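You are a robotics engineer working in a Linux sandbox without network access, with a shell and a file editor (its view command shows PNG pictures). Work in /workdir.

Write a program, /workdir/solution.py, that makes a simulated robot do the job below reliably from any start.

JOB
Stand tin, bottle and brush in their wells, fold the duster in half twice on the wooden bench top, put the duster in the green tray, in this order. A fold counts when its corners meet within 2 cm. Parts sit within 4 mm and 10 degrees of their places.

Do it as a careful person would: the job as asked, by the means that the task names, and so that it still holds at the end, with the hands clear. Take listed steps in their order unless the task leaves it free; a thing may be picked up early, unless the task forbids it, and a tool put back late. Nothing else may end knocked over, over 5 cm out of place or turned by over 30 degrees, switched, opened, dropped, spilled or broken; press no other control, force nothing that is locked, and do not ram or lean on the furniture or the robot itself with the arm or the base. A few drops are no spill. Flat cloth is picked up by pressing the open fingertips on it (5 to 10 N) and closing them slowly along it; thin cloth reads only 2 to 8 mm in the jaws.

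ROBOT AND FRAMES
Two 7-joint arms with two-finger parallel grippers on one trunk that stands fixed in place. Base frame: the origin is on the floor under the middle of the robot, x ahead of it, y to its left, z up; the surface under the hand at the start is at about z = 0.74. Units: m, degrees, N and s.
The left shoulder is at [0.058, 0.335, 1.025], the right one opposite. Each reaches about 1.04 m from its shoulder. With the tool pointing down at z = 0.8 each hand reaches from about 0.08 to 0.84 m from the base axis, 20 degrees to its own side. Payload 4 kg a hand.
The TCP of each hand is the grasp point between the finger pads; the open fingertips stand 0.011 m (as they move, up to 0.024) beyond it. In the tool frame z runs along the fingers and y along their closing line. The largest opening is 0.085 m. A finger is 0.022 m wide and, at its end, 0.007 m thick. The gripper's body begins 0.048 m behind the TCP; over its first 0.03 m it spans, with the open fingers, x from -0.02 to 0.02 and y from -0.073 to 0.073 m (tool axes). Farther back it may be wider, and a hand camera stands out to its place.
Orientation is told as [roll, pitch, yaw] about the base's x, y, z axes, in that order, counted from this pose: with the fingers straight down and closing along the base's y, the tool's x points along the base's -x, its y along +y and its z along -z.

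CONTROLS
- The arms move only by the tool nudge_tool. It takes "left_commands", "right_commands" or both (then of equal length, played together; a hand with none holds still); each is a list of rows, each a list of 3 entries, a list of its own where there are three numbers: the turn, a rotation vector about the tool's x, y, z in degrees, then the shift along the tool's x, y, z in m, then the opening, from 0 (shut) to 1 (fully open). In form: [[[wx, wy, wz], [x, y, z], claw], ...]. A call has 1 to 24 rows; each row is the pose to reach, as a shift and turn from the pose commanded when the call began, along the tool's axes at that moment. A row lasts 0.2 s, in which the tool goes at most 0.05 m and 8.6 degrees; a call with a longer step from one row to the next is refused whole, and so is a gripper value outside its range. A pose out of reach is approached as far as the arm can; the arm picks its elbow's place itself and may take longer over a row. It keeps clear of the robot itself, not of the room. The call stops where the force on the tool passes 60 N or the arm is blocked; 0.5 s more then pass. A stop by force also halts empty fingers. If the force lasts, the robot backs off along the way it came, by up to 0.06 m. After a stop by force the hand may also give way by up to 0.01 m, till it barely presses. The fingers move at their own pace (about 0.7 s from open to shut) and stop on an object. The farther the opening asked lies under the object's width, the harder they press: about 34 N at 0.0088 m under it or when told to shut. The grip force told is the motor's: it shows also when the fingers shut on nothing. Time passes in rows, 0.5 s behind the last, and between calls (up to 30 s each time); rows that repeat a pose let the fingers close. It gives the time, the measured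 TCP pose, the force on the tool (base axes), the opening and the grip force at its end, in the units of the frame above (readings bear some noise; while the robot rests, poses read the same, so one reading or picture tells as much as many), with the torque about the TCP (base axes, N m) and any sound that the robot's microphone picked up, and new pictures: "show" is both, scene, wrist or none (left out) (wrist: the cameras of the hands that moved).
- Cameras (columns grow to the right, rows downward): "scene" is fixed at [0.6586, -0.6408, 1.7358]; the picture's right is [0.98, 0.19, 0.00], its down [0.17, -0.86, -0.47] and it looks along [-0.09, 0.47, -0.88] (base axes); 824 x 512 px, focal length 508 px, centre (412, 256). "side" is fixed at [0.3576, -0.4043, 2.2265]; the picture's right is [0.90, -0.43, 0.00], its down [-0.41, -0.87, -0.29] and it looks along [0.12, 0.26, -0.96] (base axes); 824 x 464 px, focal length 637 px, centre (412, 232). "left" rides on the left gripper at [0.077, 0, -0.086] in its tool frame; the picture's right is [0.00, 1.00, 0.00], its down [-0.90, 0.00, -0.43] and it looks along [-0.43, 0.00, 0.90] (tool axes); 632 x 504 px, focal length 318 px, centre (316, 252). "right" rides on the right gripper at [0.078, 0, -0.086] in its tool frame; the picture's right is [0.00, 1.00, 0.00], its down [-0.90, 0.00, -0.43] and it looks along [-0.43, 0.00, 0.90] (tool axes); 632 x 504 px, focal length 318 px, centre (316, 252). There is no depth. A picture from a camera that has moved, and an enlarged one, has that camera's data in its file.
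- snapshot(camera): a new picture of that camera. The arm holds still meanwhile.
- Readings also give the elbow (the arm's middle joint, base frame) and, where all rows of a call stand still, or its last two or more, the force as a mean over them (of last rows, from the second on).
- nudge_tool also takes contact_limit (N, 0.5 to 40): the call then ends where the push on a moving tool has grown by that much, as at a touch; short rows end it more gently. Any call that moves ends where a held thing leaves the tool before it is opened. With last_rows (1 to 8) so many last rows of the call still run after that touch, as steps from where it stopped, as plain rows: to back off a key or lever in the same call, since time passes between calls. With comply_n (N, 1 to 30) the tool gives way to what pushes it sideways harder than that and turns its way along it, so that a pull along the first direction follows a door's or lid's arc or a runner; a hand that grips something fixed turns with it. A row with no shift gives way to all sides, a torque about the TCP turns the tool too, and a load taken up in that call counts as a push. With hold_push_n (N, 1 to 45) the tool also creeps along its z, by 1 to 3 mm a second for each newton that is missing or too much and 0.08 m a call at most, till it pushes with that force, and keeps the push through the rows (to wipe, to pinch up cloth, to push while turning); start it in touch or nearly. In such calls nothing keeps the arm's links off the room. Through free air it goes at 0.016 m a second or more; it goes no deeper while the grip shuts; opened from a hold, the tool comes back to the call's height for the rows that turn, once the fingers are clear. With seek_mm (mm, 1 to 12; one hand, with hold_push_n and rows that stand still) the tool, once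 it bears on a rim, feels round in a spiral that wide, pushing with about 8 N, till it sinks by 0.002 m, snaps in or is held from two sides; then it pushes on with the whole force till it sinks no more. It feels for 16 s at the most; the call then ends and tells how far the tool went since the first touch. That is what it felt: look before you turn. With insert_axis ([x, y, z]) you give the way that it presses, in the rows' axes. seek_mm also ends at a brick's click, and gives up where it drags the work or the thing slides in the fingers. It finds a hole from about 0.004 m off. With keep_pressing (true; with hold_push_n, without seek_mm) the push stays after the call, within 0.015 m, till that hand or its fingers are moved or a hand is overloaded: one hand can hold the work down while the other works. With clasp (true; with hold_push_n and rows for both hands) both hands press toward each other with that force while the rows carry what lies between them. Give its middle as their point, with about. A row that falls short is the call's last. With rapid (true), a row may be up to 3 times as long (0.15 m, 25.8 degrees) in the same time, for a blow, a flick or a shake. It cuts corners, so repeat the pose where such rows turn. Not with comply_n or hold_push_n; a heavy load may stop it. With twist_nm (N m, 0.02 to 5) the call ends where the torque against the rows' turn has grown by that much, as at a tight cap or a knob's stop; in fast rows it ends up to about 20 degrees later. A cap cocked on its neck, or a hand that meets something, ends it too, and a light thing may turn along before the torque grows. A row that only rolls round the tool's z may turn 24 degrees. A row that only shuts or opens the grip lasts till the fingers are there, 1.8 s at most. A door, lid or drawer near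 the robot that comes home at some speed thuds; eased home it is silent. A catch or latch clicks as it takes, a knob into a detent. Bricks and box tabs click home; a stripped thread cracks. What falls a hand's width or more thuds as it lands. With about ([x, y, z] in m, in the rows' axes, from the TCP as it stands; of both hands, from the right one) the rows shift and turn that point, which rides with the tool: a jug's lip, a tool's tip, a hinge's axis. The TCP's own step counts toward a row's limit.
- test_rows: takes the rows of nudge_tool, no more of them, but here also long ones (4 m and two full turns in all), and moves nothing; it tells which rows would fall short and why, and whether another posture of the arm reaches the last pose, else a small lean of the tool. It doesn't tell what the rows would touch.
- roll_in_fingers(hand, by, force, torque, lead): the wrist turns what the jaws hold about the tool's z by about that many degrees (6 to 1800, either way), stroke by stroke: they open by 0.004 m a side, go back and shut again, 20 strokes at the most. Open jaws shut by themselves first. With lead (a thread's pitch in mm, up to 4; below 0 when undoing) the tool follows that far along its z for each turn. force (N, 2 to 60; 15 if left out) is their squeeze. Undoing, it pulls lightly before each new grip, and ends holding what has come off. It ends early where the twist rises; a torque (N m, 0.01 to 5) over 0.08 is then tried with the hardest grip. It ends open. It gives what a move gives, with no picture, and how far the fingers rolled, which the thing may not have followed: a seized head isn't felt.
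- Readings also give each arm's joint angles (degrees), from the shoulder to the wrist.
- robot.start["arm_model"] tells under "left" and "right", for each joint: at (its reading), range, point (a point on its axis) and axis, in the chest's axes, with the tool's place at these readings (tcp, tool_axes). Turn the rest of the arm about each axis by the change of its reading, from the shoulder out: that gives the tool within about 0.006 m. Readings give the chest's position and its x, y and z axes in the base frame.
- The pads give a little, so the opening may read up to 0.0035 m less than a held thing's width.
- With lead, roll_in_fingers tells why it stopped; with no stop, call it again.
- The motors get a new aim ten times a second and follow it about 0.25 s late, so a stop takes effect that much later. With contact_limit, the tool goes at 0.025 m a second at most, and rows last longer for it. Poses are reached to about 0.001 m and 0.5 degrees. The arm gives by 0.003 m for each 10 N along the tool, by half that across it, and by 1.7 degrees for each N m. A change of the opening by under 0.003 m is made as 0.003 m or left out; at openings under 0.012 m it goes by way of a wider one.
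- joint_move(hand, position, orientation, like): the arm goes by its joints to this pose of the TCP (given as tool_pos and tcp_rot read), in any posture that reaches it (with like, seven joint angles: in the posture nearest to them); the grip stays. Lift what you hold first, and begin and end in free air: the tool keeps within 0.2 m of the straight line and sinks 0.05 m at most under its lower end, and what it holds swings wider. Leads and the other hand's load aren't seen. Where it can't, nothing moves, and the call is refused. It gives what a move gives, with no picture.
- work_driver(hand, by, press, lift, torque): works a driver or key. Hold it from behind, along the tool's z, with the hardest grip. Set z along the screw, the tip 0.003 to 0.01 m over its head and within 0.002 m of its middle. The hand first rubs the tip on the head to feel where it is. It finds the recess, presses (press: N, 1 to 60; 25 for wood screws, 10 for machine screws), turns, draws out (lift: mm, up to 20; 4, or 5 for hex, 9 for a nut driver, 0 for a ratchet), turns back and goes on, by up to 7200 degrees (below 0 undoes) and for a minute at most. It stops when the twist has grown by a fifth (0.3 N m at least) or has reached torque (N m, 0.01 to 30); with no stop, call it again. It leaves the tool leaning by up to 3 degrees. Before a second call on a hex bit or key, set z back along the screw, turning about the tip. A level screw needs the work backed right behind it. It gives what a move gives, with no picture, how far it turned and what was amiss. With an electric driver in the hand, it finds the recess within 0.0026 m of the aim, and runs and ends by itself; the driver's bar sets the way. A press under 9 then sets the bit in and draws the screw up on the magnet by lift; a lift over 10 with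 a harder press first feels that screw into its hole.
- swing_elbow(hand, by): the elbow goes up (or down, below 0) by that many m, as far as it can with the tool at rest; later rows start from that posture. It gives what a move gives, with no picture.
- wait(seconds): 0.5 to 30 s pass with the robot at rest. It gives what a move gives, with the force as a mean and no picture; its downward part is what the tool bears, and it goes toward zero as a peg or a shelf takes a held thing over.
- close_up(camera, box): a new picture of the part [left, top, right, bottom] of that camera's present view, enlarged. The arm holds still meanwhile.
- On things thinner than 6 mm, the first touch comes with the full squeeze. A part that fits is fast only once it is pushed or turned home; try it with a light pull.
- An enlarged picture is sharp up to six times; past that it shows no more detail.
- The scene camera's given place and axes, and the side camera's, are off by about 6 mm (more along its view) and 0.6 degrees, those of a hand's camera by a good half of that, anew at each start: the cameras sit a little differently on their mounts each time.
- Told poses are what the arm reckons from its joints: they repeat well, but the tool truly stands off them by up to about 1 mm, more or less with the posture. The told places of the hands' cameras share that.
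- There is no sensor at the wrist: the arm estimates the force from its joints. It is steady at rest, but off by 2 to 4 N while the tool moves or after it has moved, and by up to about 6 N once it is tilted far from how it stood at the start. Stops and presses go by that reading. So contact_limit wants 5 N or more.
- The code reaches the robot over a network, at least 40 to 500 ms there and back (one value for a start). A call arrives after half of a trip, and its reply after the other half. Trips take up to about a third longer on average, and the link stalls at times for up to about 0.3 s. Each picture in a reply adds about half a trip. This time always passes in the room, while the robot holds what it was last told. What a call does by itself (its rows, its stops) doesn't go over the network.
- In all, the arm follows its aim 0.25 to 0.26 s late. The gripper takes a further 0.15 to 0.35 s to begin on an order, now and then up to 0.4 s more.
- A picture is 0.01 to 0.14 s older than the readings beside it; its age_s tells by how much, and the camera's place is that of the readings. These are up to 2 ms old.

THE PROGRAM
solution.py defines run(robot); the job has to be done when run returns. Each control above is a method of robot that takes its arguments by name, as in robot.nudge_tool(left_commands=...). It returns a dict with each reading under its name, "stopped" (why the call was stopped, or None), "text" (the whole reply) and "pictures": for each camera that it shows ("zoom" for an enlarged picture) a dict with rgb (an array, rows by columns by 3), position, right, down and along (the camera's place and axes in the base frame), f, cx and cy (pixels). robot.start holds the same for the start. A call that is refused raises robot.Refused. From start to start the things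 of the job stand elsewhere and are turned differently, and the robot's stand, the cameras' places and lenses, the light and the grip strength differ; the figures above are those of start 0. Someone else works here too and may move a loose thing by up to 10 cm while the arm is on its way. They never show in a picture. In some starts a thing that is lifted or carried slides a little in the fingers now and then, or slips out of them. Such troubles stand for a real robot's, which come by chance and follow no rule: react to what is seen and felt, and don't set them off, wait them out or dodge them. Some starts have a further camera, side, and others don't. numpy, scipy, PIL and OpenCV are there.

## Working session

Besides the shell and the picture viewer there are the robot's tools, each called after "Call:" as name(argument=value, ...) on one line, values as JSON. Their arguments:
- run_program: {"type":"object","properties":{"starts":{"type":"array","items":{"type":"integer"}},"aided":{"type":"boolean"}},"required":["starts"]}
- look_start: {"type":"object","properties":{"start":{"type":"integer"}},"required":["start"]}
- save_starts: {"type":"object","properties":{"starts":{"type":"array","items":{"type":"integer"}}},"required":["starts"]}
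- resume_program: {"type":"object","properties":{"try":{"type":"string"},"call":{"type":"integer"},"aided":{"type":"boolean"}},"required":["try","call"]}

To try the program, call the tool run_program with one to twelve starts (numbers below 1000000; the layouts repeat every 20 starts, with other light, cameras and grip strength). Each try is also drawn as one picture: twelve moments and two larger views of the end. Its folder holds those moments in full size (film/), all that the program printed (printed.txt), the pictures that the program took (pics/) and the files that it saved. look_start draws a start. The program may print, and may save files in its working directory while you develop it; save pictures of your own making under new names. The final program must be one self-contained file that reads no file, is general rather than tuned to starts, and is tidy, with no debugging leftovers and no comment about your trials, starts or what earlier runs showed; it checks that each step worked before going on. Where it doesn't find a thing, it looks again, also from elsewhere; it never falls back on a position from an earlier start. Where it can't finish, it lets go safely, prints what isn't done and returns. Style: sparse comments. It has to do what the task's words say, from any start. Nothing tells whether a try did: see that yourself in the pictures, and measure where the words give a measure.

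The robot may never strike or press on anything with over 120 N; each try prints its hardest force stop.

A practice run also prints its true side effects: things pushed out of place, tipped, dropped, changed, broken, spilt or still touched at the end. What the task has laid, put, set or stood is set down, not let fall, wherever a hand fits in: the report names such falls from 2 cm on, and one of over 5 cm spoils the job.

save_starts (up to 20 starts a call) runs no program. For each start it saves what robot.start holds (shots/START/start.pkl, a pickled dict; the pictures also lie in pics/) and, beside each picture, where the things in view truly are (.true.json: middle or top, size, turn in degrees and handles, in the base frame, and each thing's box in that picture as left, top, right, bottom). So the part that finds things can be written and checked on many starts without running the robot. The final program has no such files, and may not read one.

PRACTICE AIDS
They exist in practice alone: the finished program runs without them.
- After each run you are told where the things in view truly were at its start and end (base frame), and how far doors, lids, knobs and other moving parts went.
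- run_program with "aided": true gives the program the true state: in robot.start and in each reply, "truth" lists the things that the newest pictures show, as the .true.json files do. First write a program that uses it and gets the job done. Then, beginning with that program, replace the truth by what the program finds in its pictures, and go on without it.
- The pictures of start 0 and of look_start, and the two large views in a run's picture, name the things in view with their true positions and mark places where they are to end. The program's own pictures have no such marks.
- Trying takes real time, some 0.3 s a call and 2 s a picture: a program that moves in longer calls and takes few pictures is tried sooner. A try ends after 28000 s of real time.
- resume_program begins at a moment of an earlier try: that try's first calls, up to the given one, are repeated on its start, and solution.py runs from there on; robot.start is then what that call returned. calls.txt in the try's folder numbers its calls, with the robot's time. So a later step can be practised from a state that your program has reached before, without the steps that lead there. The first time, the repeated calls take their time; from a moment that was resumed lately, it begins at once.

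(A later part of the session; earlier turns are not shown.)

```bash
cd /workdir; for s in 205 206 229 210 218 228 213; do echo == $s; cat runs/039_start$s/log.txt | cut -c1-260; done; tail -12 runs/039_start205/calls.txt | cut -c1-300
```

```text
== 205
20s tin take True right [-30.  -0.] -124 
OFF 22s right 586 0 [ 494. -284.  824.] -123 [16. 25.] [ 46  59 -16  61  20  32  -8] stopped in row 5 (right hand): the held thing left the tool; stopped in row 5 (right hand): the held thing left the tool; the commanded pose is now the measured one
27s tin let go NOT SEATED w60.4 inhand[ 24.6 -35.  190.1] tilt3 z0 well[ 35.4 656. ]
38s tin take True right [-30.  -0.] -124 
52s tin let go seated w59.7 inhand[ -7.5   0.1 126.1] tilt0 z4 well[-1.6 -0. ]
63s bottle take True left [-44.  -0.] 169 
78s bottle let go seated w44.1 inhand[ -1.2   1.  111.3] tilt0 z4 well[-1.5 -0.8]
92s brush take True right [-44.  -0.] -131 
104s brush let go NOT SEATED w31.5 inhand[  1.4  -0.5 110.9] tilt0 z4 well[-78.4 138.1]
120s unwind left
130s brush take True right [-0. -0.] -158 
Stopped: row 1 steps farther than a row can; nothing moved. Not done: stand the brush in its well, fold the duster twice, put the duster in the tray
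end
== 206
20s tin take True right [-37.  -0.] -140 
28s tin touch 10 w49.2 inhand[-12.9  -0.9  33. ] tilt0 z4 well[1. 0.]
33s tin let go seated w60.0 inhand[-13.8  -0.3 133.7] tilt0 z4 well[ 1. -1.]
44s bottle take True right [-12.  -0.] -122 
52s bottle touch 17 w34.0 inhand[ 2.7  0.3 10.4] tilt0 z20 well[ 4.1 -0.2]
76s bottle let go seated w43.5 inhand[  2.9   0.3 110.6] tilt0 z4 well[ 1.4 -0.1]
88s brush take True left [-12.  -0.] 176 
100s brush let go seated w31.9 inhand[ -0.6  -1.3 106.5] tilt0 z4 well[1.4 1.5]
105s seen [321.5 308.7] 0.95 yaw5 folds 0 top23
129s pinch w2.5/2.5 top37
137s laid tilt[12. 12.] turn90 w2.5/2.5 top20 0-3(-8 2 1) 1-2(-1 0 2) len 319 317
146s seen [157.4 317.8] 0.98 yaw1 folds 1 top3 0-3(-7 2 1) 1-2(-2 -1 2) len 318 315
172s pinch w2.5/2.5 top31 0-3(-18 -12 0) 1-2(-2 -1 2) len 284 295
183s UNPINCH w40.1/39.5 top17 0-3(-18 -13 0) 1-2(-3 2 1) len 299 314
189s seen [161.  315.6] 0.95 yaw-0 folds 1 top17 0-3(-18 -13 0) 1-2(-3 2 1) len 299 314
202s MOVED
208s seen [159.8 315.3] 0.96 yaw-0 folds 1 top17 0-3(-18 -13 0) 1-2(-3 2 1) len 299 314
235s pinch w4.0/3.2 top32 0-3(-21 -16 0) 1-2(-1 -2 2) len 274 288
252s shut w4.0/2.5 top36 0-3(-20 -14 0) 1-2(-1 -1 2) len 244 258
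261s laid tilt[15. 35.] turn-10 w4.0/2.5 top32 MAX 113 0-3(-105 -30 1) 1-2(-92 -36 0) 3-2(15 1 0)
270s seen [188.8 206.1] 0.76 yaw-12 folds None top30 MAX 114 0-3(-105 -29 2) 1-2(-91 -36 0) 3-2(16 2 0)
Stopped: the duster does not lie neatly. Not done: fold the duster twice, put the duster in the tray
end
== 229
24s tin take True right [-22.  -0.] -120 
OFF 26s right 640 3 [ 613. -408.  823.] -118 [10. 20.] [ 31  63 -41  52  39  53  -4] stopped in row 5 (right hand): the held thing left the tool; stopped in row 5 (right hand): the held thing left the tool; the commanded pose is now the measured one
30s tin let go NOT SEATED w60.5 inhand[  2.  -42.5 208.4] tilt0 z0 well[-56.5 691.3]
42s tin take True right [-22.  -0.] -109 
54s tin touch 8 w49.3 inhand[-5.7  0.7 32.3] tilt0 z4 well[-0.5  1.3]
60s tin let go seated w60.5 inhand[ -7.1   0.1 132.9] tilt0 z4 well[-0.5  0.3]
73s bottle take True right [-12.  -0.] -137 
87s bottle let go seated w44.5 inhand[  1.6   0.5 110.5] tilt0 z4 well[0.5 0.5]
100s brush take True right [-22.  -0.] -111 
113s brush touch 5 w20.7 inhand[ 2.7 -0.9 13.2] tilt0 z4 well[0.1 0.1]
119s brush let go seated w32.3 inhand[  2.1  -0.7 112.8] tilt0 z4 well[0.1 0.1]
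122s seen [323.2 309.1] 0.95 yaw5 folds 0 top23
148s pinch w2.0/2.4 top37
157s laid tilt[12. 12.] turn90 w2.0/2.4 top21 0-3(-8 1 0) 1-2(-4 0 2) len 319 318
165s seen [159.  322.6] 0.97 yaw0 folds 1 top13 0-3(-8 1 0) 1-2(-4 1 2) len 318 318
193s pinch w3.1/3.7 top34 0-3(-12 -3 0) 1-2(-2 -1 2) len 279 281
200s shut w3.7/3.7 top39 0-3(-12 -3 0) 1-2(-2 -1 2) len 249 251
211s laid tilt[15. 35.] turn-30 w4.4/4.1 top32 MAX 25 0-3(-18 4 -4) 1-2(-7 -8 -1) 3-2(-6 4 3)
220s seen [178.1 163.9] 0.92 yaw-33 folds 2 top21 MAX 26 0-3(-17 4 -4) 1-2(-8 -8 -1) 3-2(-7 5 3)
232s shut w85.3/3.7 top21 MAX 25 0-3(-17 4 -4) 1-2(-7 -7 -1) 3-2(-7 3 3)
242s laid tilt[16. 16.] turn17 w85.3/3.7 top39 MAX 22 0-3(-13 -8 -4) 1-2(-1 -6 -1) 3-2(-5 -4 3)
248s seen [178.9 167.2] 0.92 yaw15 folds 2 intray [-0.2 -1.1] 92 top26 MAX 22 0-3(-13 -10 -4) 1-2(-1 -6 -1) 3-2(-5 -3 3)
end
== 210
21s tin take True right [-30.  -0.] -130 
35s tin let go seated w60.5 inhand[ -8.1   0.  126. ] tilt0 z4 well[ 0.2 -0.5]
46s bottle take True right [-12.  -0.] -120 
55s bottle touch 4 w33.5 inhand[-1.6 -0.8 13.2] tilt0 z4 well[-0.5  1.1]
60s bottle let go seated w44.3 inhand[ -1.9  -0.6 113.7] tilt0 z4 well[-0.5  1.1]
73s brush take True right [-30.  -0.] -124 
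86s brush let go NOT SEATED w31.6 inhand[  0.6  -1.1 107.2] tilt0 z4 well[ -2.4 159.4]
114s brush take True right [-0. -0.] -165 
119s brush touch 16 w21.6 inhand[-1.4 -0.6  4. ] tilt0 z20 well[-2.4  4.4]
131s brush let go seated w32.4 inhand[ -1.7   0.  104.3] tilt0 z4 well[-0.4  0.4]
136s seen [322.8 309.2] 0.95 yaw5 folds 0 top23
153s pinch w2.4/2.4 top37
161s laid tilt[12. 12.] turn90 w2.4/2.4 top21 0-3(-8 2 1) 1-2(-3 0 2) len 319 317
169s seen [159.4 320.7] 0.98 yaw-0 folds 1 top9 0-3(-8 2 1) 1-2(-3 0 2) len 319 317
194s pinch w3.5/4.3 top36 0-3(-7 2 1) 1-2(-1 0 2) len 282 280
202s laid tilt[15. 35.] turn-20 w3.5/4.3 top28 MAX 14 0-3(-9 1 1) 1-2(-7 -8 -1) 3-2(4 0 3)
214s seen [161.8 162.7] 0.96 yaw-21 folds 2 top15 MAX 13 0-3(-8 1 1) 1-2(-6 -8 -1) 3-2(4 0 3)
221s seen [161.6 162.7] 0.96 yaw-21 folds 2 top15 MAX 13 0-3(-8 1 1) 1-2(-6 -8 -1) 3-2(4 0 3)
229s shut w85.3/3.5 top16 MAX 13 0-3(-9 1 1) 1-2(-6 -8 -1) 3-2(4 -1 3)
243s laid tilt[32. 32.] turn244 w85.3/3.5 top25 MAX 30 0-3(-28 -12 0) 1-2(-8 1 2) 3-2(4 13 0)
249s seen [171.6 165.9] 0.94 yaw-22 folds 2 intray [-7.5  1.6] 95 top22 MAX 30 0-3(-28 -11 0) 1-2(-7 1 2) 3-2(5 13 0)
end
== 218
18s tin take True right [-44.  -0.] -163 
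30s tin let go seated w60.5 inhand[ -9.6  -0.4 125.5] tilt0 z4 well[-0.7  0.5]
40s bottle take True right [-12.  -0.] -130 
53s bottle let go seated w44.5 inhand[  2.6   0.1 110.5] tilt0 z4 well[-0.7  0.9]
64s unwind right
73s brush take True right [-30.  -0.] -172 
85s brush let go seated w32.4 inhand[  2.5   0.  109.8] tilt0 z4 well[-0.7 -0.2]
88s seen [322.5 307.7] 0.95 yaw5 folds 0 top23
106s pinch w2.3/2.3 top37
114s laid tilt[12. 12.] turn90 w2.3/2.3 top21 0-3(-8 1 1) 1-2(-2 0 2) len 318 317
121s seen [158.7 319.8] 0.97 yaw0 folds 1 top10 0-3(-9 0 1) 1-2(-2 0 2) len 317 317
147s pinch w2.9/5.9 top32 0-3(-7 1 1) 1-2(-2 0 1) len 282 281
153s shut w4.3/5.9 top37 0-3(-7 1 1) 1-2(-1 0 2) len 259 258
162s laid tilt[15. 35.] turn-10 w4.3/5.9 top29 MAX 16 0-3(-12 -2 1) 1-2(-7 -9 -2) 3-2(5 0 2)
170s seen [161.3 164.8] 0.96 yaw-16 folds 2 top20 MAX 16 0-3(-13 -2 1) 1-2(-7 -9 -2) 3-2(6 0 2)
182s unwind right
189s seen [161.3 163.7] 0.96 yaw-16 folds 2 top20 MAX 16 0-3(-13 -2 1) 1-2(-7 -9 -2) 3-2(6 0 2)
196s shut w85.1/4.0 top21 MAX 14 0-3(-12 -2 1) 1-2(-7 -9 -2) 3-2(5 -2 2)
211s laid tilt[16. 16.] turn150 w85.1/4.0 top25 MAX 78 0-3(-24 40 -1) 1-2(-3 9 9) 3-2(51 33 1)
217s seen [167.7 169.6] 0.93 yaw-24 folds 2 intray [-3.6  6.7] 98 top24 MAX 79 0-3(-28 40 -1) 1-2(-2 10 3) 3-2(56 34 1)
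end
== 228
21s tin take True right [-30.  -0.] -132 
34s tin let go seated w60.5 inhand[ -5.2  -0.4 127. ] tilt0 z4 well[0.9 0.3]
45s bottle take True right [-0. -0.] -110 
57s bottle let go seated w44.5 inhand[  0.4   0.7 107.1] tilt0 z4 well[ 0.1 -0.1]
67s brush take True right [-12.  -0.] -121 
74s brush touch 15 w21.8 inhand[ 3.7 -0.2  6.1] tilt2 z19 well[ 0.8 -0.4]
89s brush let go seated w31.6 inhand[  1.2   0.1 105.1] tilt0 z4 well[-0.2  0.6]
95s seen [321.9 310. ] 0.95 yaw5 folds 0 top23
113s pinch w2.3/2.3 top38
121s laid tilt[12. 12.] turn90 w2.3/2.3 top21 0-3(-8 2 1) 1-2(-2 0 2) len 319 317
129s seen [159.4 319.7] 0.97 yaw-0 folds 1 top7 0-3(-8 2 1) 1-2(-2 0 2) len 319 317
157s pinch w2.3/4.7 top36 0-3(-11 -5 2) 1-2(-1 0 2) len 275 280
169s shut w2.3/4.7 top35 0-3(-12 -5 2) 1-2(-1 1 1) len 254 260
OFF 181s left 35 0 [410.  45. 774.] 150 [-1. 18.] [ 30  50 -22  92  33  61 -38] stopped in row 17 (left hand): the arm was blocked (arm near right hand out of reach, approached as far as the arm can: row 17 (row 17: joint 6, 7 at its end (1 is at the shoulder)
OFF 181s right 36 1 [297. 102. 770.] -210 [35. 20.] [  33   99  -92  120  134  116 -172] stopped in row 17 (left hand): the arm was blocked (arm near right hand out of reach, approached as far as the arm can: row 17 (row 17: joint 6, 7 at its end (1 is at the 
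181s laid tilt[15. 35.] turn-30 w2.7/4.3 top29 MAX 17 0-3(-10 1 1) 1-2(-3 -12 -1) 3-2(9 0 3)
OFF 182s left 14 0 [417.  57. 776.] 150 [-1. 18.] [ 31  50 -22  91  33  61 -39] None left hand out of reach, approached as far as the arm can: row 1 (row 1: the arm would meet the other arm; short by 0.008 m and 0.0
OFF 182s right 7 0 [304. 116. 779.] -210 [35. 20.] [  33   98  -92  123  132  116 -175] None left hand out of reach, approached as far as the arm can: row 1 (row 1: the arm would meet the other arm; short by 0.008 m and 0.0
OFF 186s left 72 0 [417.  43. 869.] 150 [-1. 18.] [ 11  72 -75  88  68  94 -64] None right hand out of reach, approached as far as the arm can: row 2 (row 2: joint 6, 7 at its end (1 is at the shoulder); short by 0.
OFF 186s right 85 0 [279. 101. 863.] -210 [35. 20.] [  33   97  -93  124  131  118 -175] None right hand out of reach, approached as far as the arm can: row 2 (row 2: joint 6, 7 at its end (1 is at the shoulder); short by 0.
OFF 187s left 315 38 [ 345.  150. 1090.] 180 [10.  0.] [ 11  72 -75  88  68  94 -64] None right hand out of reach, approached as far as the arm can: row 1 (row 1: the arm would meet the other arm; short by 0.036 m and 0.
OFF 187s right 701 41 [ 330. -550. 1000.] -200 [0. 0.] [  33   97  -93  124  131  118 -175] None right hand out of reach, approached as far as the arm can: row 1 (row 1: the arm would meet the other arm; short by 0.036 m and 0.
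193s unwind left
OFF 194s left 152 10 [ 345.  150. 1090.] 180 [10.  0.] [ 1 -1 -4 98  0 83 -5] None right hand out of reach, approached as far as the arm can: row 5 (row 5: joint 6, 7 at its end (1 is at the shoulder); short by 0.
OFF 194s right 603 36 [ 330. -550. 1000.] -200 [0. 0.] [  25   80 -110  129  102  117 -175] None right hand out of reach, approached as far as the arm can: row 5 (row 5: joint 6, 7 at its end (1 is at the shoulder); short by 0.
194s seen [162.7 167.6] 0.95 yaw-29 folds 2 top25 MAX 16 0-3(-10 0 1) 1-2(-1 -12 -1) 3-2(8 0 3)
201s seen [160.4 163.7] 0.96 yaw-29 folds 2 top25 MAX 16 0-3(-10 0 1) 1-2(-1 -12 -1) 3-2(8 0 3)
211s shut w84.6/3.5 top26 MAX 13 0-3(-11 0 1) 1-2(0 -12 -2) 3-2(8 -3 2)
226s laid tilt[32. 32.] turn213 w84.6/3.1 top35 MAX 16 0-3(-14 7 0) 1-2(1 8 2) 3-2(4 5 -2)
232s seen [163.9 169.8] 0.95 yaw40 folds 2 intray [ 3.7 -1.7] 94 top34 MAX 16 0-3(-14 7 0) 1-2(1 7 2) 3-2(4 5 -2)
end
== 213
20s tin take True left [-22.  -0.] 276 
OFF 21s left 468 102 [ 642. -210.  823.] 167 [21. -5.] [  27   59   24   59    2   70 -104] stopped in row 5 (left hand): the held thing left the tool;  stopped in row 5 (left hand): the held thing left the tool; the commanded pose is now the measured one
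25s tin let go NOT SEATED w60.5 inhand[  7.4  -0.4 175.3] tilt0 z0 well[ 23.4 504.2]
34s tin take True left [-22.  -0.] 276 
50s tin let go seated w60.8 inhand[ -3.2  -0.1 125.7] tilt0 z4 well[-0.6  0.2]
64s bottle take True right [-12.  -0.] -130 
76s bottle let go seated w43.9 inhand[ -2.6   0.5 110.4] tilt0 z4 well[-1.2  0.2]
87s brush take True left [-12.  -0.] 180 
94s brush touch 15 w22.0 inhand[0.9 0.4 6.2] tilt0 z19 well[-0.5 -0.4]
100s brush let go seated w31.7 inhand[  0.9   0.4 106.4] tilt0 z4 well[ 1.5 -0.4]
105s seen [321.1 304.5] 0.95 yaw5 folds 0 top24
126s pinch w2.5/2.5 top38
135s laid tilt[12. 12.] turn90 w2.5/2.5 top23 0-3(-10 1 1) 1-2(-5 1 2) len 318 318
143s seen [159.9 322.1] 0.97 yaw-0 folds 1 top13 0-3(-9 1 1) 1-2(-5 0 2) len 319 318
169s pinch w6.5/4.3 top34 0-3(-10 -1 2) 1-2(-3 0 2) len 281 282
178s laid tilt[15. 35.] turn-10 w6.5/4.7 top24 MAX 12 0-3(-12 -2 1) 1-2(-4 -6 -1) 3-2(4 1 3)
187s seen [164. 162.] 0.96 yaw-10 folds 2 top23 MAX 12 0-3(-12 -1 1) 1-2(-5 -6 -1) 3-2(3 1 3)
198s seen [163.7 161.7] 0.96 yaw-10 folds 2 top23 MAX 12 0-3(-12 -1 1) 1-2(-5 -6 -1) 3-2(3 1 3)
209s shut w85.3/3.6 top22 MAX 13 0-3(-13 -1 1) 1-2(-5 -6 -1) 3-2(4 0 3)
224s laid tilt[24. 24.] turn259 w85.3/3.2 top25 MAX 16 0-3(-14 -7 0) 1-2(-1 4 2) 3-2(0 4 -1)
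231s seen [165.2 165.8] 0.96 yaw-9 folds 2 intray [3.7 2.8] 90 top25 MAX 16 0-3(-14 -7 0) 1-2(0 5 2) 3-2(0 5 -1)
end
58 104.4 s snapshot
59 119.8 s joint_move
60 123.8 s nudge_tool
61 123.9 s snapshot
62 125.2 s nudge_tool
63 125.3 s snapshot
64 127.1 s nudge_tool
65 129.5 s nudge_tool
66 132.9 s nudge_tool
67 138.6 s nudge_tool
68 139.9 s nudge_tool
69 141.7 s nudge_tool
```

```bash
cd /workdir; for n in 035 036 037 038 039; do for d in $(ls -d runs/${n}_start* | sort -t t -k3 -n); do echo -n "$(basename $d): "; grep -e 'pinch w.*0-3' -e 'shut w.*len' -e 'param' -e 'VAR' $d/log.txt | sed -e 's/top[0-9]* //' -e 's/len.*//' -e 's/^[0-9]*s //' | tr '\n' '|' | cut -c1-200; grep -m1 'seen.*MAX' $d/log.txt | grep -o 'MAX [0-9]*'; echo; done; done | grep -v '^$' | cut -c1-230; cat dev/e13.py
```

```text
035_start19: 
035_start39: 
035_start59: 
035_start79: 
035_start99: 
035_start119: 
036_start19: 
036_start39: 
036_start59: 
036_start79: 
036_start99: 
036_start119: 
037_start19: 
037_start39: 
037_start59: 
037_start79: 
037_start99: 
037_start119: 
038_start12: 
038_start32: 
038_start52: 
038_start72: 
038_start92: 
038_start112: 
039_start200: pinch w2.9/6.4 0-3(-9 -2 2) 1-2(-2 1 2) |shut w4.8/6.4 0-3(-9 -2 2) 1-2(-1 -2 2) |
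MAX 15
039_start202: pinch w3.6/4.4 0-3(-7 1 1) 1-2(-2 1 1) |
MAX 20
039_start205: 
039_start206: pinch w2.5/2.5 0-3(-18 -12 0) 1-2(-2 -1 2) |pinch w4.0/3.2 0-3(-21 -16 0) 1-2(-1 -2 2) |shut w4.0/2.5 0-3(-20 -14 0) 1-2(-1 -1 2) |
MAX 114
039_start210: pinch w3.5/4.3 0-3(-7 2 1) 1-2(-1 0 2) |
MAX 13
039_start213: pinch w6.5/4.3 0-3(-10 -1 2) 1-2(-3 0 2) |
MAX 12
039_start215: pinch w2.9/5.6 0-3(-7 1 1) 1-2(-2 -2 2) |shut w4.0/5.2 0-3(-7 1 1) 1-2(-2 -2 2) |
MAX 13
039_start216: pinch w4.2/6.8 0-3(-6 2 1) 1-2(-1 1 1) |
MAX 14
039_start218: pinch w2.9/5.9 0-3(-7 1 1) 1-2(-2 0 1) |shut w4.3/5.9 0-3(-7 1 1) 1-2(-1 0 2) |
MAX 16
039_start227: pinch w3.6/4.0 0-3(-8 0 1) 1-2(-1 0 2) |
MAX 13
039_start228: pinch w2.3/4.7 0-3(-11 -5 2) 1-2(-1 0 2) |shut w2.3/4.7 0-3(-12 -5 2) 1-2(-1 1 1) |
MAX 16
039_start229: pinch w3.1/3.7 0-3(-12 -3 0) 1-2(-2 -1 2) |shut w3.7/3.7 0-3(-12 -3 0) 1-2(-2 -1 2) |
MAX 26
def run(robot):
    a=Arms(robot); k=variant()%6
    tray=thing(a,'green tray'); d=thing(a,'duster')
    low,off,zp,tilt,low2=[(0.028,0.05,0.034,40,0.008),(0.028,0.05,0.037,40,0.008),(0.030,0.04,0.034,40,0.008),(0.027,0.06,0.036,45,0.008),(0.028,0.035,0.034,35,0.008),(0.030,0.05,0.034,30,0.007)][k]
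    print('VARIANT',low,off,zp,tilt,low2,d['own_corners'])
    yc=d['centre'][1]
    fold1(a,[0.52,yc],low=low)
    h='right'
    crease=seed(a,h)
    Q=Pose(at(crease-X*(0.16-off),BENCH+zp),-180,gap=0.05)
    a.move(h,Q.moved(Z*0.05),Q); a.snap('right')
    a.move(h,*[Q.but(gap=g) for g in (0.03,0.015,0,0,0)]); dus(a,'pinch2')
    p=a.pose(h)
    a.move(h,p.but(p=at(p.p,BENCH+0.21)),step=0.02)
    lay(a,h,np.array([0.50,yc-0.03,0]),Y,-180,tilt,BENCH,low=low2)
    a.move(h,Pose([0.55,yc+0.03,0.90],-180)); a.snap('right'); O=dus(a,'fold2')
    C=np.array(thing(a,'duster')['corners']); print(C.tolist()); C[:,2]=BENCH
    S=C[np.argsort(C[:,1])[:2]]; S=S[np.argsort(S[:,0])]
    along=unit(S[1]-S[0]); inward=np.cross(Z,along)
    yaw=fit_yaw(a,h,S[0],bearing(inward)+90,360)
    off=0.06
    scoop(a,h,S[0]+along*off,inward,yaw,40,under=0.009)
    p=a.pose(h)
    p=p.but(p=at(p.p+inward*0.09,BENCH+0.21),lean=(0,0,0))
    a.move(h,p,step=0.02)
    tx=heading(tray['yaw']); ctr=at(np.array(tray['centre'])-tx*0.04,0.744)
    back=heading(90+wrap(tray['yaw'],180))
    lay(a,h,ctr-back*0.078-np.cross(back,Z)*(0.079-off),back,p.yaw+wrap(bearing(back)-bearing(inward)),min(tilt,40),0.744,low=low2+0.001)
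    a.move(h,Pose(at(ctr+X*0.03,0.92),-180))
    a.snap('right'); dus(a,'end')
```

```bash
cd /workdir; for n in 036 037 038; do for d in $(ls -d runs/${n}_start* | sort -t t -k3 -n); do echo "== $(basename $d)"; cut -c1-150 $d/log.txt | grep -v OFF | head -14; done; done | head -150; ls runs/039_start206 runs/039_start206/pics | head -60; cat dev/x1.py dev/r5.py dev/res.py
```

```text
== 036_start19
{}
13s seen [323.1 311.4] 0.95 yaw3 top22
28s pinch w2.1/2.3
45s seen [158.1 321.3] 0.98 yaw0 top11 0-3(-6 -2 2) 1-2(-2 -4 2) len 319 317
aim spine [134.5  -0.9] loose [30.6 -2.3]
58s pinch w2.3/60.8
60s up w40.3/60.8 top22 0-3(-4 -4 2) 1-2(1 -2 1) len 314 316
65s pinch w2.9/60.8
flat [-159.  160.] drawn [ 41. -40.] 60
69s up w2.9/60.8 top55 0-3(-3 -1 2) 1-2(2 -3 1) len 243 241
72s shut w2.9/0.0
72s up w2.9/0.0 top55 0-3(-3 -2 2) 1-2(2 -3 1) len 243 242
Traceback (most recent call last):
  File "solution.py", line 1241, in run
== 036_start39
{'psi': -18, 'in1': 0.02}
13s seen [322.8 310.2] 0.95 yaw3 top22
27s pinch w2.4/2.4
43s seen [156.9 322.1] 0.98 yaw1 top14 0-3(-7 -6 2) 1-2(-3 -7 2) len 318 317
aim spine [130.5  -0.4] loose [31.2 -1.9]
62s pinch w2.4/62.0
63s up w40.4/62.0 top24 0-3(-5 -7 2) 1-2(1 -4 1) len 313 316
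73s pinch w7.2/62.0
flat [-163.  158.] drawn [ 24. -21.] 60
76s up w3.2/62.0 top50 0-3(-5 -7 2) 1-2(4 1 2) len 274 282
85s shut w3.2/3.6
85s up w3.2/3.6 top50 0-3(-6 -6 2) 1-2(1 0 2) len 252 258
packet 0.0229 [60. 30.  7.] 10 [15. 35.] -82
89s hang w3.2/3.6 top201 MAX 19 0-3(-13 -3 14) 1-2(1 -7 6) 3-2(5 10 -1)
== 036_start59
{'in1': 0.024, 'psi': -6}
13s seen [323.1 310.2] 0.95 yaw3 top22
32s pinch w2.3/2.3
48s seen [159.2 318.9] 0.97 yaw0 top9 0-3(-7 1 1) 1-2(-3 0 2) len 319 318
aim spine [131.    2.4] loose [34.7  1.4]
62s pinch w3.6/60.1
flat [-160.  159.] drawn [ 24. -22.] 60
65s up w3.9/60.1 top38 0-3(-6 2 1) 1-2(-1 -1 2) len 286 283
69s shut w3.9/5.7
69s up w3.9/5.7 top38 0-3(-7 2 1) 1-2(-2 1 1) len 268 267
packet 0.0229 [60. 30.  7.] 10 [15. 35.] -82
73s hang w3.6/4.7 top190 MAX 20 0-3(-17 0 11) 1-2(-2 -11 5) 3-2(4 2 3)
80s up w35.6/35.9 top19 MAX 14 0-3(-10 -8 1) 1-2(-1 -12 -2) 3-2(3 1 2)
== 036_start79
{'in1': 0.02, 'in0': 0.045}
13s seen [322.1 309.8] 0.95 yaw3 top22
33s pinch w2.1/2.3
50s seen [157.2 321. ] 0.98 yaw-0 top14 0-3(-8 -3 2) 1-2(-2 -4 2) len 318 317
aim spine [132.3   0.3] loose [41.5 -1.2]
70s pinch w6.3/59.2
flat [-159.  161.] drawn [ 17. -16.] 60
flat [-159.  161.] drawn [ 20. -23.] 68
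75s up w2.1/59.2 top37 0-3(-7 -5 2) 1-2(2 -1 1) len 286 290
89s shut w2.1/0.0
89s up w2.1/0.0 top36 0-3(-6 -5 2) 1-2(0 2 2) len 283 290
Traceback (most recent call last):
  File "solution.py", line 1241, in run
    a.duster()
== 036_start99
{'in1': 0.014, 'tip': 0.016, 'psi': -6}
14s seen [322.5 309.2] 0.95 yaw3 top22
30s pinch w2.4/2.4
47s seen [156.9 319. ] 0.98 yaw0 top5 0-3(-6 0 1) 1-2(-3 -2 2) len 319 317
aim spine [137.9   1. ] loose [32.2 -0.3]
62s pinch w8.4/59.2
flat [-160.  160.] drawn [19. -7.] 60
flat [-160.  160.] drawn [ 26. -13.] 73
flat [-160.  160.] drawn [ 28. -17.] 76
68s up w2.8/59.2 top35 0-3(-3 1 2) 1-2(0 0 2) len 285 284
83s shut w2.8/4.8
83s up w2.8/4.8 top36 0-3(-4 0 1) 1-2(-3 4 1) len 270 274
packet 0.0229 [60. 30.  7.] 10 [15. 35.] -82
88s hang w2.8/4.4 top189 MAX 25 0-3(-12 0 8) 1-2(-3 -18 9) 3-2(11 1 0)
== 036_start119
{'in1': 0.028, 'tip': 0.016}
13s seen [321.1 308.2] 0.96 yaw3 top22
29s pinch w2.5/2.5
45s seen [158.1 319.8] 0.97 yaw1 top11 0-3(-6 -3 2) 1-2(-1 -5 2) len 318 316
aim spine [122.8  -1.1] loose [31.3 -2.5]
64s pinch w2.0/59.5
65s up w40.0/59.5 top17 0-3(-4 -7 2) 1-2(2 0 2) len 310 317
75s pinch w5.5/59.5
flat [-160.  158.] drawn [ 27. -23.] 60
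79s up w3.2/59.5 top46 0-3(-5 -7 2) 1-2(3 5 2) len 269 281
88s shut w3.2/3.5
88s up w3.2/3.5 top46 0-3(-10 -10 1) 1-2(1 2 2) len 256 268
packet 0.0229 [60. 30.  7.] 10 [15. 35.] -82
92s hang w3.2/3.5 top201 MAX 23 0-3(-14 -2 18) 1-2(1 -9 8) 3-2(5 10 -4)
== 037_start19
{'mode': 'direct', 'push': 20, 'in0': 0.022}
13s seen [322.8 310.8] 0.95 yaw3 top22
27s pinch w2.3/2.3
43s seen [159.8 319.8] 0.97 yaw-0 top9 0-3(-9 1 1) 1-2(-3 1 1) len 319 319
61s pinch w6.8/6.5
63s up w5.7/6.0 top45 0-3(-8 0 1) 1-2(-3 1 1) len 274 275
packet 0.0191 [30.  0.  7.] 10 [ 5. 20.] -82
67s hang w5.7/6.0 top187 MAX 14 0-3(-12 -2 7) 1-2(-1 -5 5) 3-2(5 5 1)
74s up w36.4/35.9 top18 MAX 15 0-3(-10 -3 1) 1-2(0 -12 -1) 3-2(5 2 3)
== 037_start39
{'mode': 'direct', 'push': 35, 'in0': 0.022}
12s seen [323.  310.3] 0.95 yaw3 top22
28s pinch w2.4/2.4
44s seen [159.  321.3] 0.97 yaw-0 top11 0-3(-8 1 1) 1-2(-2 0 2) len 319 318
59s pinch w4.8/2.4
60s up w4.8/2.4 top55 0-3(-7 0 1) 1-2(-1 0 2) len 265 266
packet 0.0191 [30.  0.  7.] 10 [ 5. 20.] -82
64s hang w4.4/2.4 top185 MAX 169 0-3(-105 -17 30) 1-2(-157 23 34) 3-2(-55 64 0)
72s up w36.8/36.4 top30 MAX 176 0-3(-75 -54 0) 1-2(-158 -78 0) 3-2(-76 6 0)
== 037_start59
{'mode': 'direct', 'push': 20, 'in0': 0.035, 'in1': 0.035, 'splay': (20, 25)}
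13s seen [323.2 311.2] 0.95 yaw3 top22
28s pinch w2.3/2.3
45s seen [160.  319.9] 0.97 yaw0 top7 0-3(-7 1 1) 1-2(-2 0 2) len 319 318
63s pinch w7.5/7.3
65s up w3.6/3.1 top54 0-3(-8 0 1) 1-2(-1 0 2) len 274 274
packet -0.9866 [0. 0. 7.] 0 [15. 35.] -82
70s hang w3.6/2.9 top190 MAX 61 0-3(-18 16 17) 1-2(5 -19 8) 3-2(-2 19 5)
78s up w36.4/35.9 top43 MAX 41 0-3(-16 24 8) 1-2(-1 -13 -2) 3-2(5 2 -2)
== 037_start79
{'push': 15}
12s seen [321.9 309.2] 0.95 yaw3 top22
28s pinch w2.3/2.3
45s seen [157.4 319.2] 0.98 yaw0 top6 0-3(-7 1 1) 1-2(-2 -1 2) len 319 317
64s pinch w5.3/59.6
flat [-159.  160.] drawn [ 24. -20.] 60
69s up w4.8/59.6 top38 0-3(-6 2 1) 1-2(-1 0 2) len 287 285
78s shut w4.8/5.7
78s up w4.8/5.7 top38 0-3(-7 2 1) 1-2(-1 1 1) len 271 270
packet 0.023 [60. 30.  7.] 10 [15. 35.] -82
84s hang w4.8/4.8 top188 MAX 17 0-3(-14 1 8) 1-2(1 -7 4) 3-2(3 1 4)
91s up w35.9/36.3 top21 MAX 14 0-3(-12 -8 1) 1-2(0 -11 -1) 3-2(2 1 3)
== 037_start99
{'push': 28}
13s seen [322.6 309.6] 0.95 yaw3 top22
34s pinch w2.4/2.4
51s seen [158.8 320.9] 0.97 yaw-0 top9 0-3(-8 2 1) 1-2(-4 0 2) len 319 317
71s pinch w7.2/59.2
flat [-160.  159.] drawn [  8. -13.] 60
flat [-160.  159.] drawn [ 26. -32.] 75
76s up w5.6/59.2 top39 0-3(-7 0 1) 1-2(-2 1 1) len 267 268
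85s shut w5.6/3.2
85s up w5.6/3.2 top40 0-3(-6 3 1) 1-2(-2 1 1) len 271 269
packet 0.0229 [60. 30.  7.] 10 [15. 35.] -82
90s hang w5.6/2.8 top189 MAX 33 0-3(-23 -13 20) 1-2(2 -18 10) 3-2(4 7 2)
97s up w36.0/36.0 top20 MAX 25 0-3(-17 -17 -5) 1-2(-1 -13 -2) 3-2(3 4 4)
== 037_start119
{'push': 20, 'in1': 0.035}
13s seen [321.6 308.1] 0.96 yaw3 top22
32s pinch w2.5/2.5
runs/039_start206:
calls.txt
film
film.png
log.txt
pics
printed.txt
solution.py

runs/039_start206/pics:
000_left.json
000_left.png
000_right.json
000_right.png
000_scene.json
000_scene.png
000_side.json
000_side.png
003_left.json
003_left.png
004_right.json
004_right.png
007_right.json
007_right.png
009_right.json
009_right.png
014_right.json
014_right.png
023_right.json
023_right.png
026_right.json
026_right.png
028_right.json
028_right.png
033_right.json
033_right.png
044_right.json
044_right.png
046_left.json
046_left.png
049_left.json
049_left.png
054_left.json
054_left.png
062_left.json
062_left.png
064_left.json
064_left.png
067_left.json
067_left.png
072_left.json
072_left.png
073_right.json
073_right.png
088_right.json
088_right.png
093_left.json
093_left.png
094_right.json
094_right.png
def run(robot):
    a=resumed(robot)
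    try:
        span=held_span(a); end=span.but(p=[0.48,-0.01,BENCH+0.011],turn=0,tilt=(15,35))
        E=((0.042,0.01,1),(0.028,0,1),(0,0,1))
        T={'old':(((0.21,0.163,0),(0.17,0.118,0.3))+E,0.02),
           'back':(((0.24,0.163,-0.7),(0.2,0.115,-0.7),(0.14,0.08,-0.3))+E,0.02),
           'fwd':(((0.24,0.163,1),(0.2,0.115,1))+E,0.02),
           'fast':(((0.3,0.163,0),)+E,0.049),
           'slow':(((0.3,0.163,0),)+E,0.01),
           'tip90':(((0.3,0.163,0),(0.27,0.125,0),(0.2,0.09,0.2))+E,0.02),
           'low':(((0.3,0.163,0),(0.27,0.125,0),(0.22,0.07,0.5),(0.1,0.06,1))+E,0.02),
           'old2':(((0.21,0.163,0),(0.17,0.118,0.3))+E,0.02)}
        a.snap('scene')
        for name,(t,step) in T.items():
            way=[end.but(tilt=end.tilt*s).moved(end.ahead*f+Z*h) for f,h,s in t]
            a.move_both(way[0],step=0.025); a.call('wait',seconds=1.0)
            if name in('old','old2','back'): a.dus('hang')
            a.move_both(*way[1:],step=step); a.dus('up '+name)
            a.move_both(end.but(tilt=0).moved(end.ahead*0.14+Z*0.17),step=0.025)
    except Exception: print(traceback.format_exc())
def run(robot):
    a=Folding(robot); k=variant()%6
    a.P=dict(in0=0.022,in1=0.024,fgap=0.04,early=1,stretch=0.001,tilt=35,under=0.009,high=0.045,psi=-4,tilt1=12,push=15,splay=(10,20))
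    V=[{},dict(push=20,in0=0.016,in1=0.02),dict(in0=0.016,in1=0.02,splay=(0,25)),dict(push=11),dict(push=20),dict(fgap=0.046)][k]; a.P.update(V); print(V)
    try:
        a.begin()
        a.duster()
    except Exception: print(traceback.format_exc())

def resumed(robot, calibrate=False):
    a=Folding(robot); a.low,a.high=np.array([0.562,-0.025])-TOP_SIZE/2,np.array([0.562,-0.025])+TOP_SIZE/2
    n=int(re.search(r'start(\d+)', os.getcwd()).group(1))
    a.tray=Tray(0.517,-0.289,8) if n%20==19 else Tray(0.578,-0.259,-11)
    for it in a.items: it.foot=a.tray.well(it); a.seated.append(it)
    for h in HANDS:
        a.mount[h]=np.zeros(6); a.gains[h]=1.0
        if calibrate:
            pic=a.snap(h); a.mount[h]=camera_mount(pic,a.pose(h),a.width(h)); a.gains[h]=white_balance(View(pic,a.mount[h]))
    return a
def runno(): return int(re.search(r'(\d+)_start', os.getcwd()).group(1))
def held_span(a):
    L,R=(a.pose(h).backed(-reach(0)).p for h in HANDS)
    return Span((L+R)/2,bearing(L-R),np.linalg.norm(L-R)/2,(180,-180),(0,25))
```

```bash
cd /workdir; sed -n 64,125p runs/039_start206/calls.txt | tr '\n' ';'; ls runs/039_start206/pics | grep png | tail -14; cat mont.py; cat dev/x.py | head -40
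```

```text
64 133.5 s nudge_tool;65 137.4 s nudge_tool;66 139.2 s nudge_tool;67 140.9 s nudge_tool;68 145.8 s nudge_tool;69 145.9 s snapshot;70 153.0 s nudge_tool;71 156.7 s nudge_tool;72 157.8 s nudge_tool;73 158.0 s snapshot;74 158.2 s snapshot;75 159.4 s nudge_tool;76 160.7 s nudge_tool;77 168.6 s nudge_tool;78 170.4 s nudge_tool;79 171.5 s nudge_tool;80 172.6 s nudge_tool;81 173.9 s nudge_tool;82 182.0 s nudge_tool;83 183.4 s nudge_tool;84 188.9 s nudge_tool;85 189.1 s snapshot;86 197.2 s nudge_tool;87 201.3 s nudge_tool;88 202.4 s nudge_tool;89 202.6 s snapshot;90 207.6 s nudge_tool;91 207.8 s snapshot;92 216.2 s nudge_tool;93 220.3 s nudge_tool;94 221.3 s nudge_tool;95 222.4 s nudge_tool;96 224.2 s nudge_tool;97 232.3 s nudge_tool;98 233.6 s nudge_tool;99 235.3 s nudge_tool;100 237.7 s nudge_tool;101 239.3 s nudge_tool;102 251.8 s nudge_tool;103 253.9 s nudge_tool;104 257.1 s nudge_tool;105 261.2 s nudge_tool;106 263.1 s nudge_tool;107 265.1 s nudge_tool;108 270.1 s nudge_tool;109 270.3 s snapshot;049_left.png
054_left.png
062_left.png
064_left.png
067_left.png
072_left.png
073_right.png
088_right.png
093_left.png
094_right.png
107_left.png
112_left.png
115_left.png
137_left.png
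import sys,cv2,numpy as np,glob,os
def mont(files,out,cols=3,w=520):
    ims=[]
    for f in files:
        im=cv2.imread(f) if isinstance(f,str) else f
        h=int(w*0.8); s=min(w/im.shape[1],h/im.shape[0])
        im=cv2.resize(im,None,fx=s,fy=s,interpolation=cv2.INTER_AREA)
        c=np.zeros((h,w,3),np.uint8); c[:im.shape[0],:im.shape[1]]=im[:h,:w]
        if isinstance(f,str): cv2.putText(c,os.path.basename(f)[:-4],(4,16),0,0.5,(0,0,255),1)
        ims.append(c)
    while len(ims)%cols: ims.append(ims[0]*0)
    cv2.imwrite(out,np.vstack([np.hstack(ims[i:i+cols]) for i in range(0,len(ims),cols)]))
if __name__=='__main__':
    mont(sys.argv[3:],'/workdir/v/m.png',int(sys.argv[1]),int(sys.argv[2]))

_log=open('log.txt','w')
def print(*a):
    _log.write(' '.join(str(x) for x in a)+'\n'); _log.flush()
def variant():
    import os,re
    return int(re.search(r'start(\d+)', os.getcwd()).group(1))//20
def thing(a,name): return next(t for t in a.state['truth'] if t['name']==name)
def dus(a,tag=''):
    try: t=thing(a,'duster')
    except StopIteration:
        print(tag,'not seen'); return
    C=np.array(t['own_corners'])
    D=lambda i,j: round(1000*np.linalg.norm(C[i]-C[j]))
    print(f"{a.state['time']:.0f}s",tag,' '.join('(%d %d %d)'%tuple(np.round((c-[0,0,.74])*1000)) for c in C),'top',round((t['top_z']-.74)*1000),'| 03:',D(0,3),'12:',D(1,2),'01:',D(0,1),'23:',D(2,3),'02:',D(0,2),'13:',D(1,3),'w',a.width('left'),a.width('right'))
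    return C
def proj(c, P):
    d = np.asarray(P, float) - c['position']
    z = d @ c['along']
    return np.stack([c['cx']+c['f']*(d @ c['right'])/z, c['cy']+c['f']*(d @ c['down'])/z], -1)
L=0.315
def pinch(a, poses, push=7, n=8, slide=None):
    a.play({h:[p.but(p=at(p.p,a.pose(h).p[2]-0.005*(i+1)/3)) for i in range(3)] for h,p in poses.items()}, hold_push_n=push)
    tr={}
    for h in poses:
        p=a.pose(h); s=np.zeros(3) if slide is None else slide[h]
        tr[h]=[p.but(gap=p.gap*max(0,1-i/n)).moved(s*min(1,i/n)) for i in range(1,n+3)]
    a.play(tr, hold_push_n=push)
    settle(a,poses)
def settle(a,hs):
    W=lambda:[(a.width(h),a.state[h+'_gripper_force'],round(a.state[h+'_wrist_force'][2])) for h in hs]
    w0=W()
    a.play({h:[a.pose(h).moved(Z*0.002)]*3 for h in hs})
    print('settle',w0,W())
def fold1(a, ctr, w=0.04, ins=0.02, bias=0.0, low=0.036, drag=0.03):
    C = np.array(thing(a,'duster')['own_corners']); C[:,2]=BENCH
    mid={'left':(C[3]+C[0])/2,'right':(C[2]+C[1])/2}
    side=unit(mid['left']-mid['right']); far=np.cross(side,Z)
    P={h:Pose(at(mid[h]-side*SIGN[h]*ins-far*bias,0.77),bearing(far)+SIGN[h]*90,gap=w) for h in HANDS}
    a.move_both({h:P[h].moved(Z*0.12) for h in HANDS},P)
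```

View /workdir/runs/039_start206/film.png

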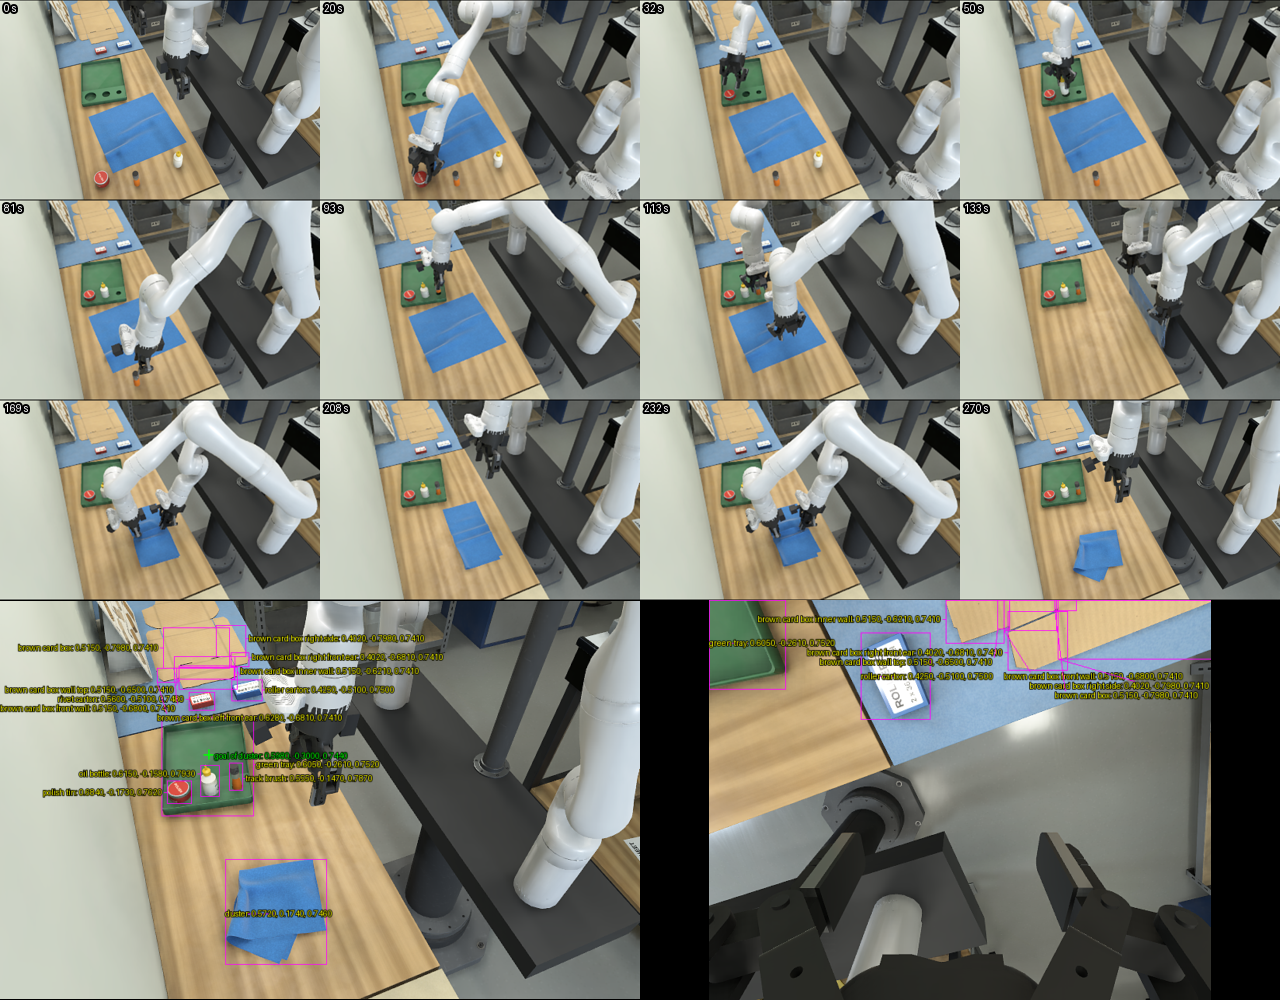

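```bash
cd /workdir; cat t19.py; timeout 500 python3 t19.py 2>&1 | cut -c1-200
```

```text
from ld import *
import numpy as np
g=use('m.py','v.py','f.py','j.py','c.py'); globals().update(g)
np.set_printoptions(precision=0,suppress=True,linewidth=200)
for s in range(20):
    T=things(s); a=Folding(R(s)); b=np.array(T['wooden bench top']['top'][:2]); a.low,a.high=b-TOP_SIZE/2,b+TOP_SIZE/2
    t=T['green tray']; a.tray=Tray(*t['centre'][:2],t['yaw'])
    for it in a.items: it.foot=a.tray.well(it)
    span=Span([0.5,0,0.9],0,0.058,(180,-180),(10,20)); t0=time.time()
    print(s,t['yaw'],end=' ')
    try:
        way=a.packet_way(span); e=way[-1]; dt=time.time()-t0
        m,sc=a.scoop_way(e.p,e.turn); m2,w=a.tray_way(sc[-1]); f=w[-1]
        print('at',e.p[:2]*1000,e.turn,e.tilt,'room %.0f'%(1000*a.room_along(HANDS,way)),'| scoop',sc[-1].tilt[1],'%.0f'%(1000*a.room_along(['right'],sc)),'|','hung' if len(w)==8 else 'drawn',round(wrap(f.turn-90)),f.tilt[1],round(f['right'].yaw),'far %.0f'%(1000*np.linalg.norm((f.p-a.tray.middle)[:2])),'room %.0f'%(1000*a.room_along(['right'],w)),'%.1fs'%dt)
    except Exception as x: print('ERR',repr(x))
0 2.0 at [541.  76.] -10 [15. 35.] room 11 | scoop 40.0 154 | drawn -88 32.0 -178 far 67 room 23 1.5s
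1 -12.0 at [410.  73.] -20 [15. 35.] room 11 | scoop 40.0 111 | drawn -102 32.0 -192 far 67 room 27 1.2s
2 175.0 at [482. -57.] 0 [ 5. 20.] room 16 | scoop 40.0 82 | drawn -95 32.0 -185 far 67 room 22 1.2s
3 -12.0 at [549.  69.] -10 [15. 35.] room 10 | scoop 40.0 145 | drawn -102 32.0 -192 far 67 room 29 0.9s
4 -13.0 at [544.  72.] -10 [15. 35.] room 10 | scoop 40.0 151 | drawn -103 32.0 -193 far 67 room 28 1.2s
5 -87.0 at [483. 226.] 0 [15. 35.] room 12 | scoop 40.0 101 | drawn -87 0.0 -177 far 58 room 10 8.0s
6 81.0 at [538.  94.] -10 [15. 35.] room 11 | scoop 40.0 86 | hung -9 8.0 -279 far 67 room 39 3.8s
7 28.0 at [405.  71.] -20 [15. 35.] room 11 | scoop 40.0 82 | drawn -62 24.0 -152 far 67 room 14 0.8s
8 33.0 at [390.  52.] -30 [15. 35.] room 14 | scoop 40.0 15 | hung 123 32.0 -147 far 67 room 30 7.3s
9 17.0 at [ 466. -114.] 20 [ 5. 20.] room 14 | scoop 40.0 15 | drawn -73 16.0 -163 far 67 room 22 3.1s
10 -115.0 at [456.  54.] -20 [15. 35.] room 12 | scoop 40.0 169 | hung 155 32.0 -115 far 67 room 33 6.7s
11 -25.0 at [491.  17.] -30 [15. 35.] room 12 | scoop 40.0 149 | drawn -115 32.0 -205 far 67 room 13 1.2s
12 -11.0 at [547.  65.] -10 [15. 35.] room 10 | scoop 40.0 135 | drawn -101 32.0 -191 far 67 room 29 0.7s
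13 78.0 at [529. 102.] -10 [15. 35.] room 12 | scoop 40.0 114 | hung 168 24.0 -102 far 67 room 33 4.9s
14 3.0 at [417.  79.] -20 [15. 35.] room 12 | scoop 40.0 128 | drawn -87 24.0 -177 far 67 room 25 2.9s
15 16.0 at [322.  54.] 0 [ 5. 20.] room 26 | scoop 40.0 62 | drawn -74 24.0 -164 far 67 room 26 1.6s
16 -7.0 at [515.   8.] -20 [15. 35.] room 12 | scoop 40.0 166 | drawn -97 32.0 -187 far 67 room 10 1.6s
17 -21.0 at [507.   2.] -20 [15. 35.] room 12 | scoop 40.0 122 | drawn -111 32.0 -201 far 67 room 27 0.5s
18 150.0 at [544.  62.] -10 [15. 35.] room 10 | scoop 40.0 133 | hung 60 16.0 -210 far 67 room 12 3.2s
19 8.0 at [450.  23.] -20 [15. 35.] room 10 | scoop 40.0 114 | drawn -82 24.0 -172 far 67 room 25 1.2s
```

```bash
cd /workdir; cat t20.py; timeout 500 python3 t20.py >/dev/null 2>&1; ls -lt v | head -3
```

```text
from ld import *
import numpy as np, cv2
g=use('m.py','v.py','f.py','j.py','c.py'); globals().update(g)
ims=[]
for s in range(20):
    T=things(s); b=np.array(T['wooden bench top']['top'][:2]); t=T['green tray']; tr=Tray(*t['centre'][:2],t['yaw'])
    im=np.full((260,330,3),255,np.uint8); P=lambda p:(int(165-p[1]*300),int(270-p[0]*300))
    lo,hi=b-TOP_SIZE/2,b+TOP_SIZE/2
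    cv2.rectangle(im,P(lo),P(hi),(100,160,200),-1)
    poly=lambda pts,c,th=-1: cv2.fillPoly(im,[np.int32([P(p) for p in pts])],c) if th<0 else cv2.polylines(im,[np.int32([P(p) for p in pts])],True,c,th)
    poly([tr.point([x*.1425,y*.1005,0]) for x,y in ((1,1),(1,-1),(-1,-1),(-1,1))],(60,140,60))
    for it in job_items(): cv2.circle(im,P(tr.well(it)),int(it.radius*300),(0,0,200),-1)
    poly(T['duster']['own_corners'],(200,100,30),1)
    cv2.putText(im,f"{s} b{b[0]:.2f},{b[1]:.2f} t{t['centre'][0]:.2f},{t['centre'][1]:.2f} {t['yaw']:.0f}",(4,250),0,0.45,(0,0,0),1)
    ims.append(im)
cv2.imwrite('v/m.png',np.vstack([np.hstack(ims[i:i+4]) for i in range(0,20,4)]))
total 13188
-rw-r--r-- 1 agent agent   96010 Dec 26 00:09 m.png
-rw-r--r-- 1 agent agent 1557568 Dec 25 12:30 m2.png
```

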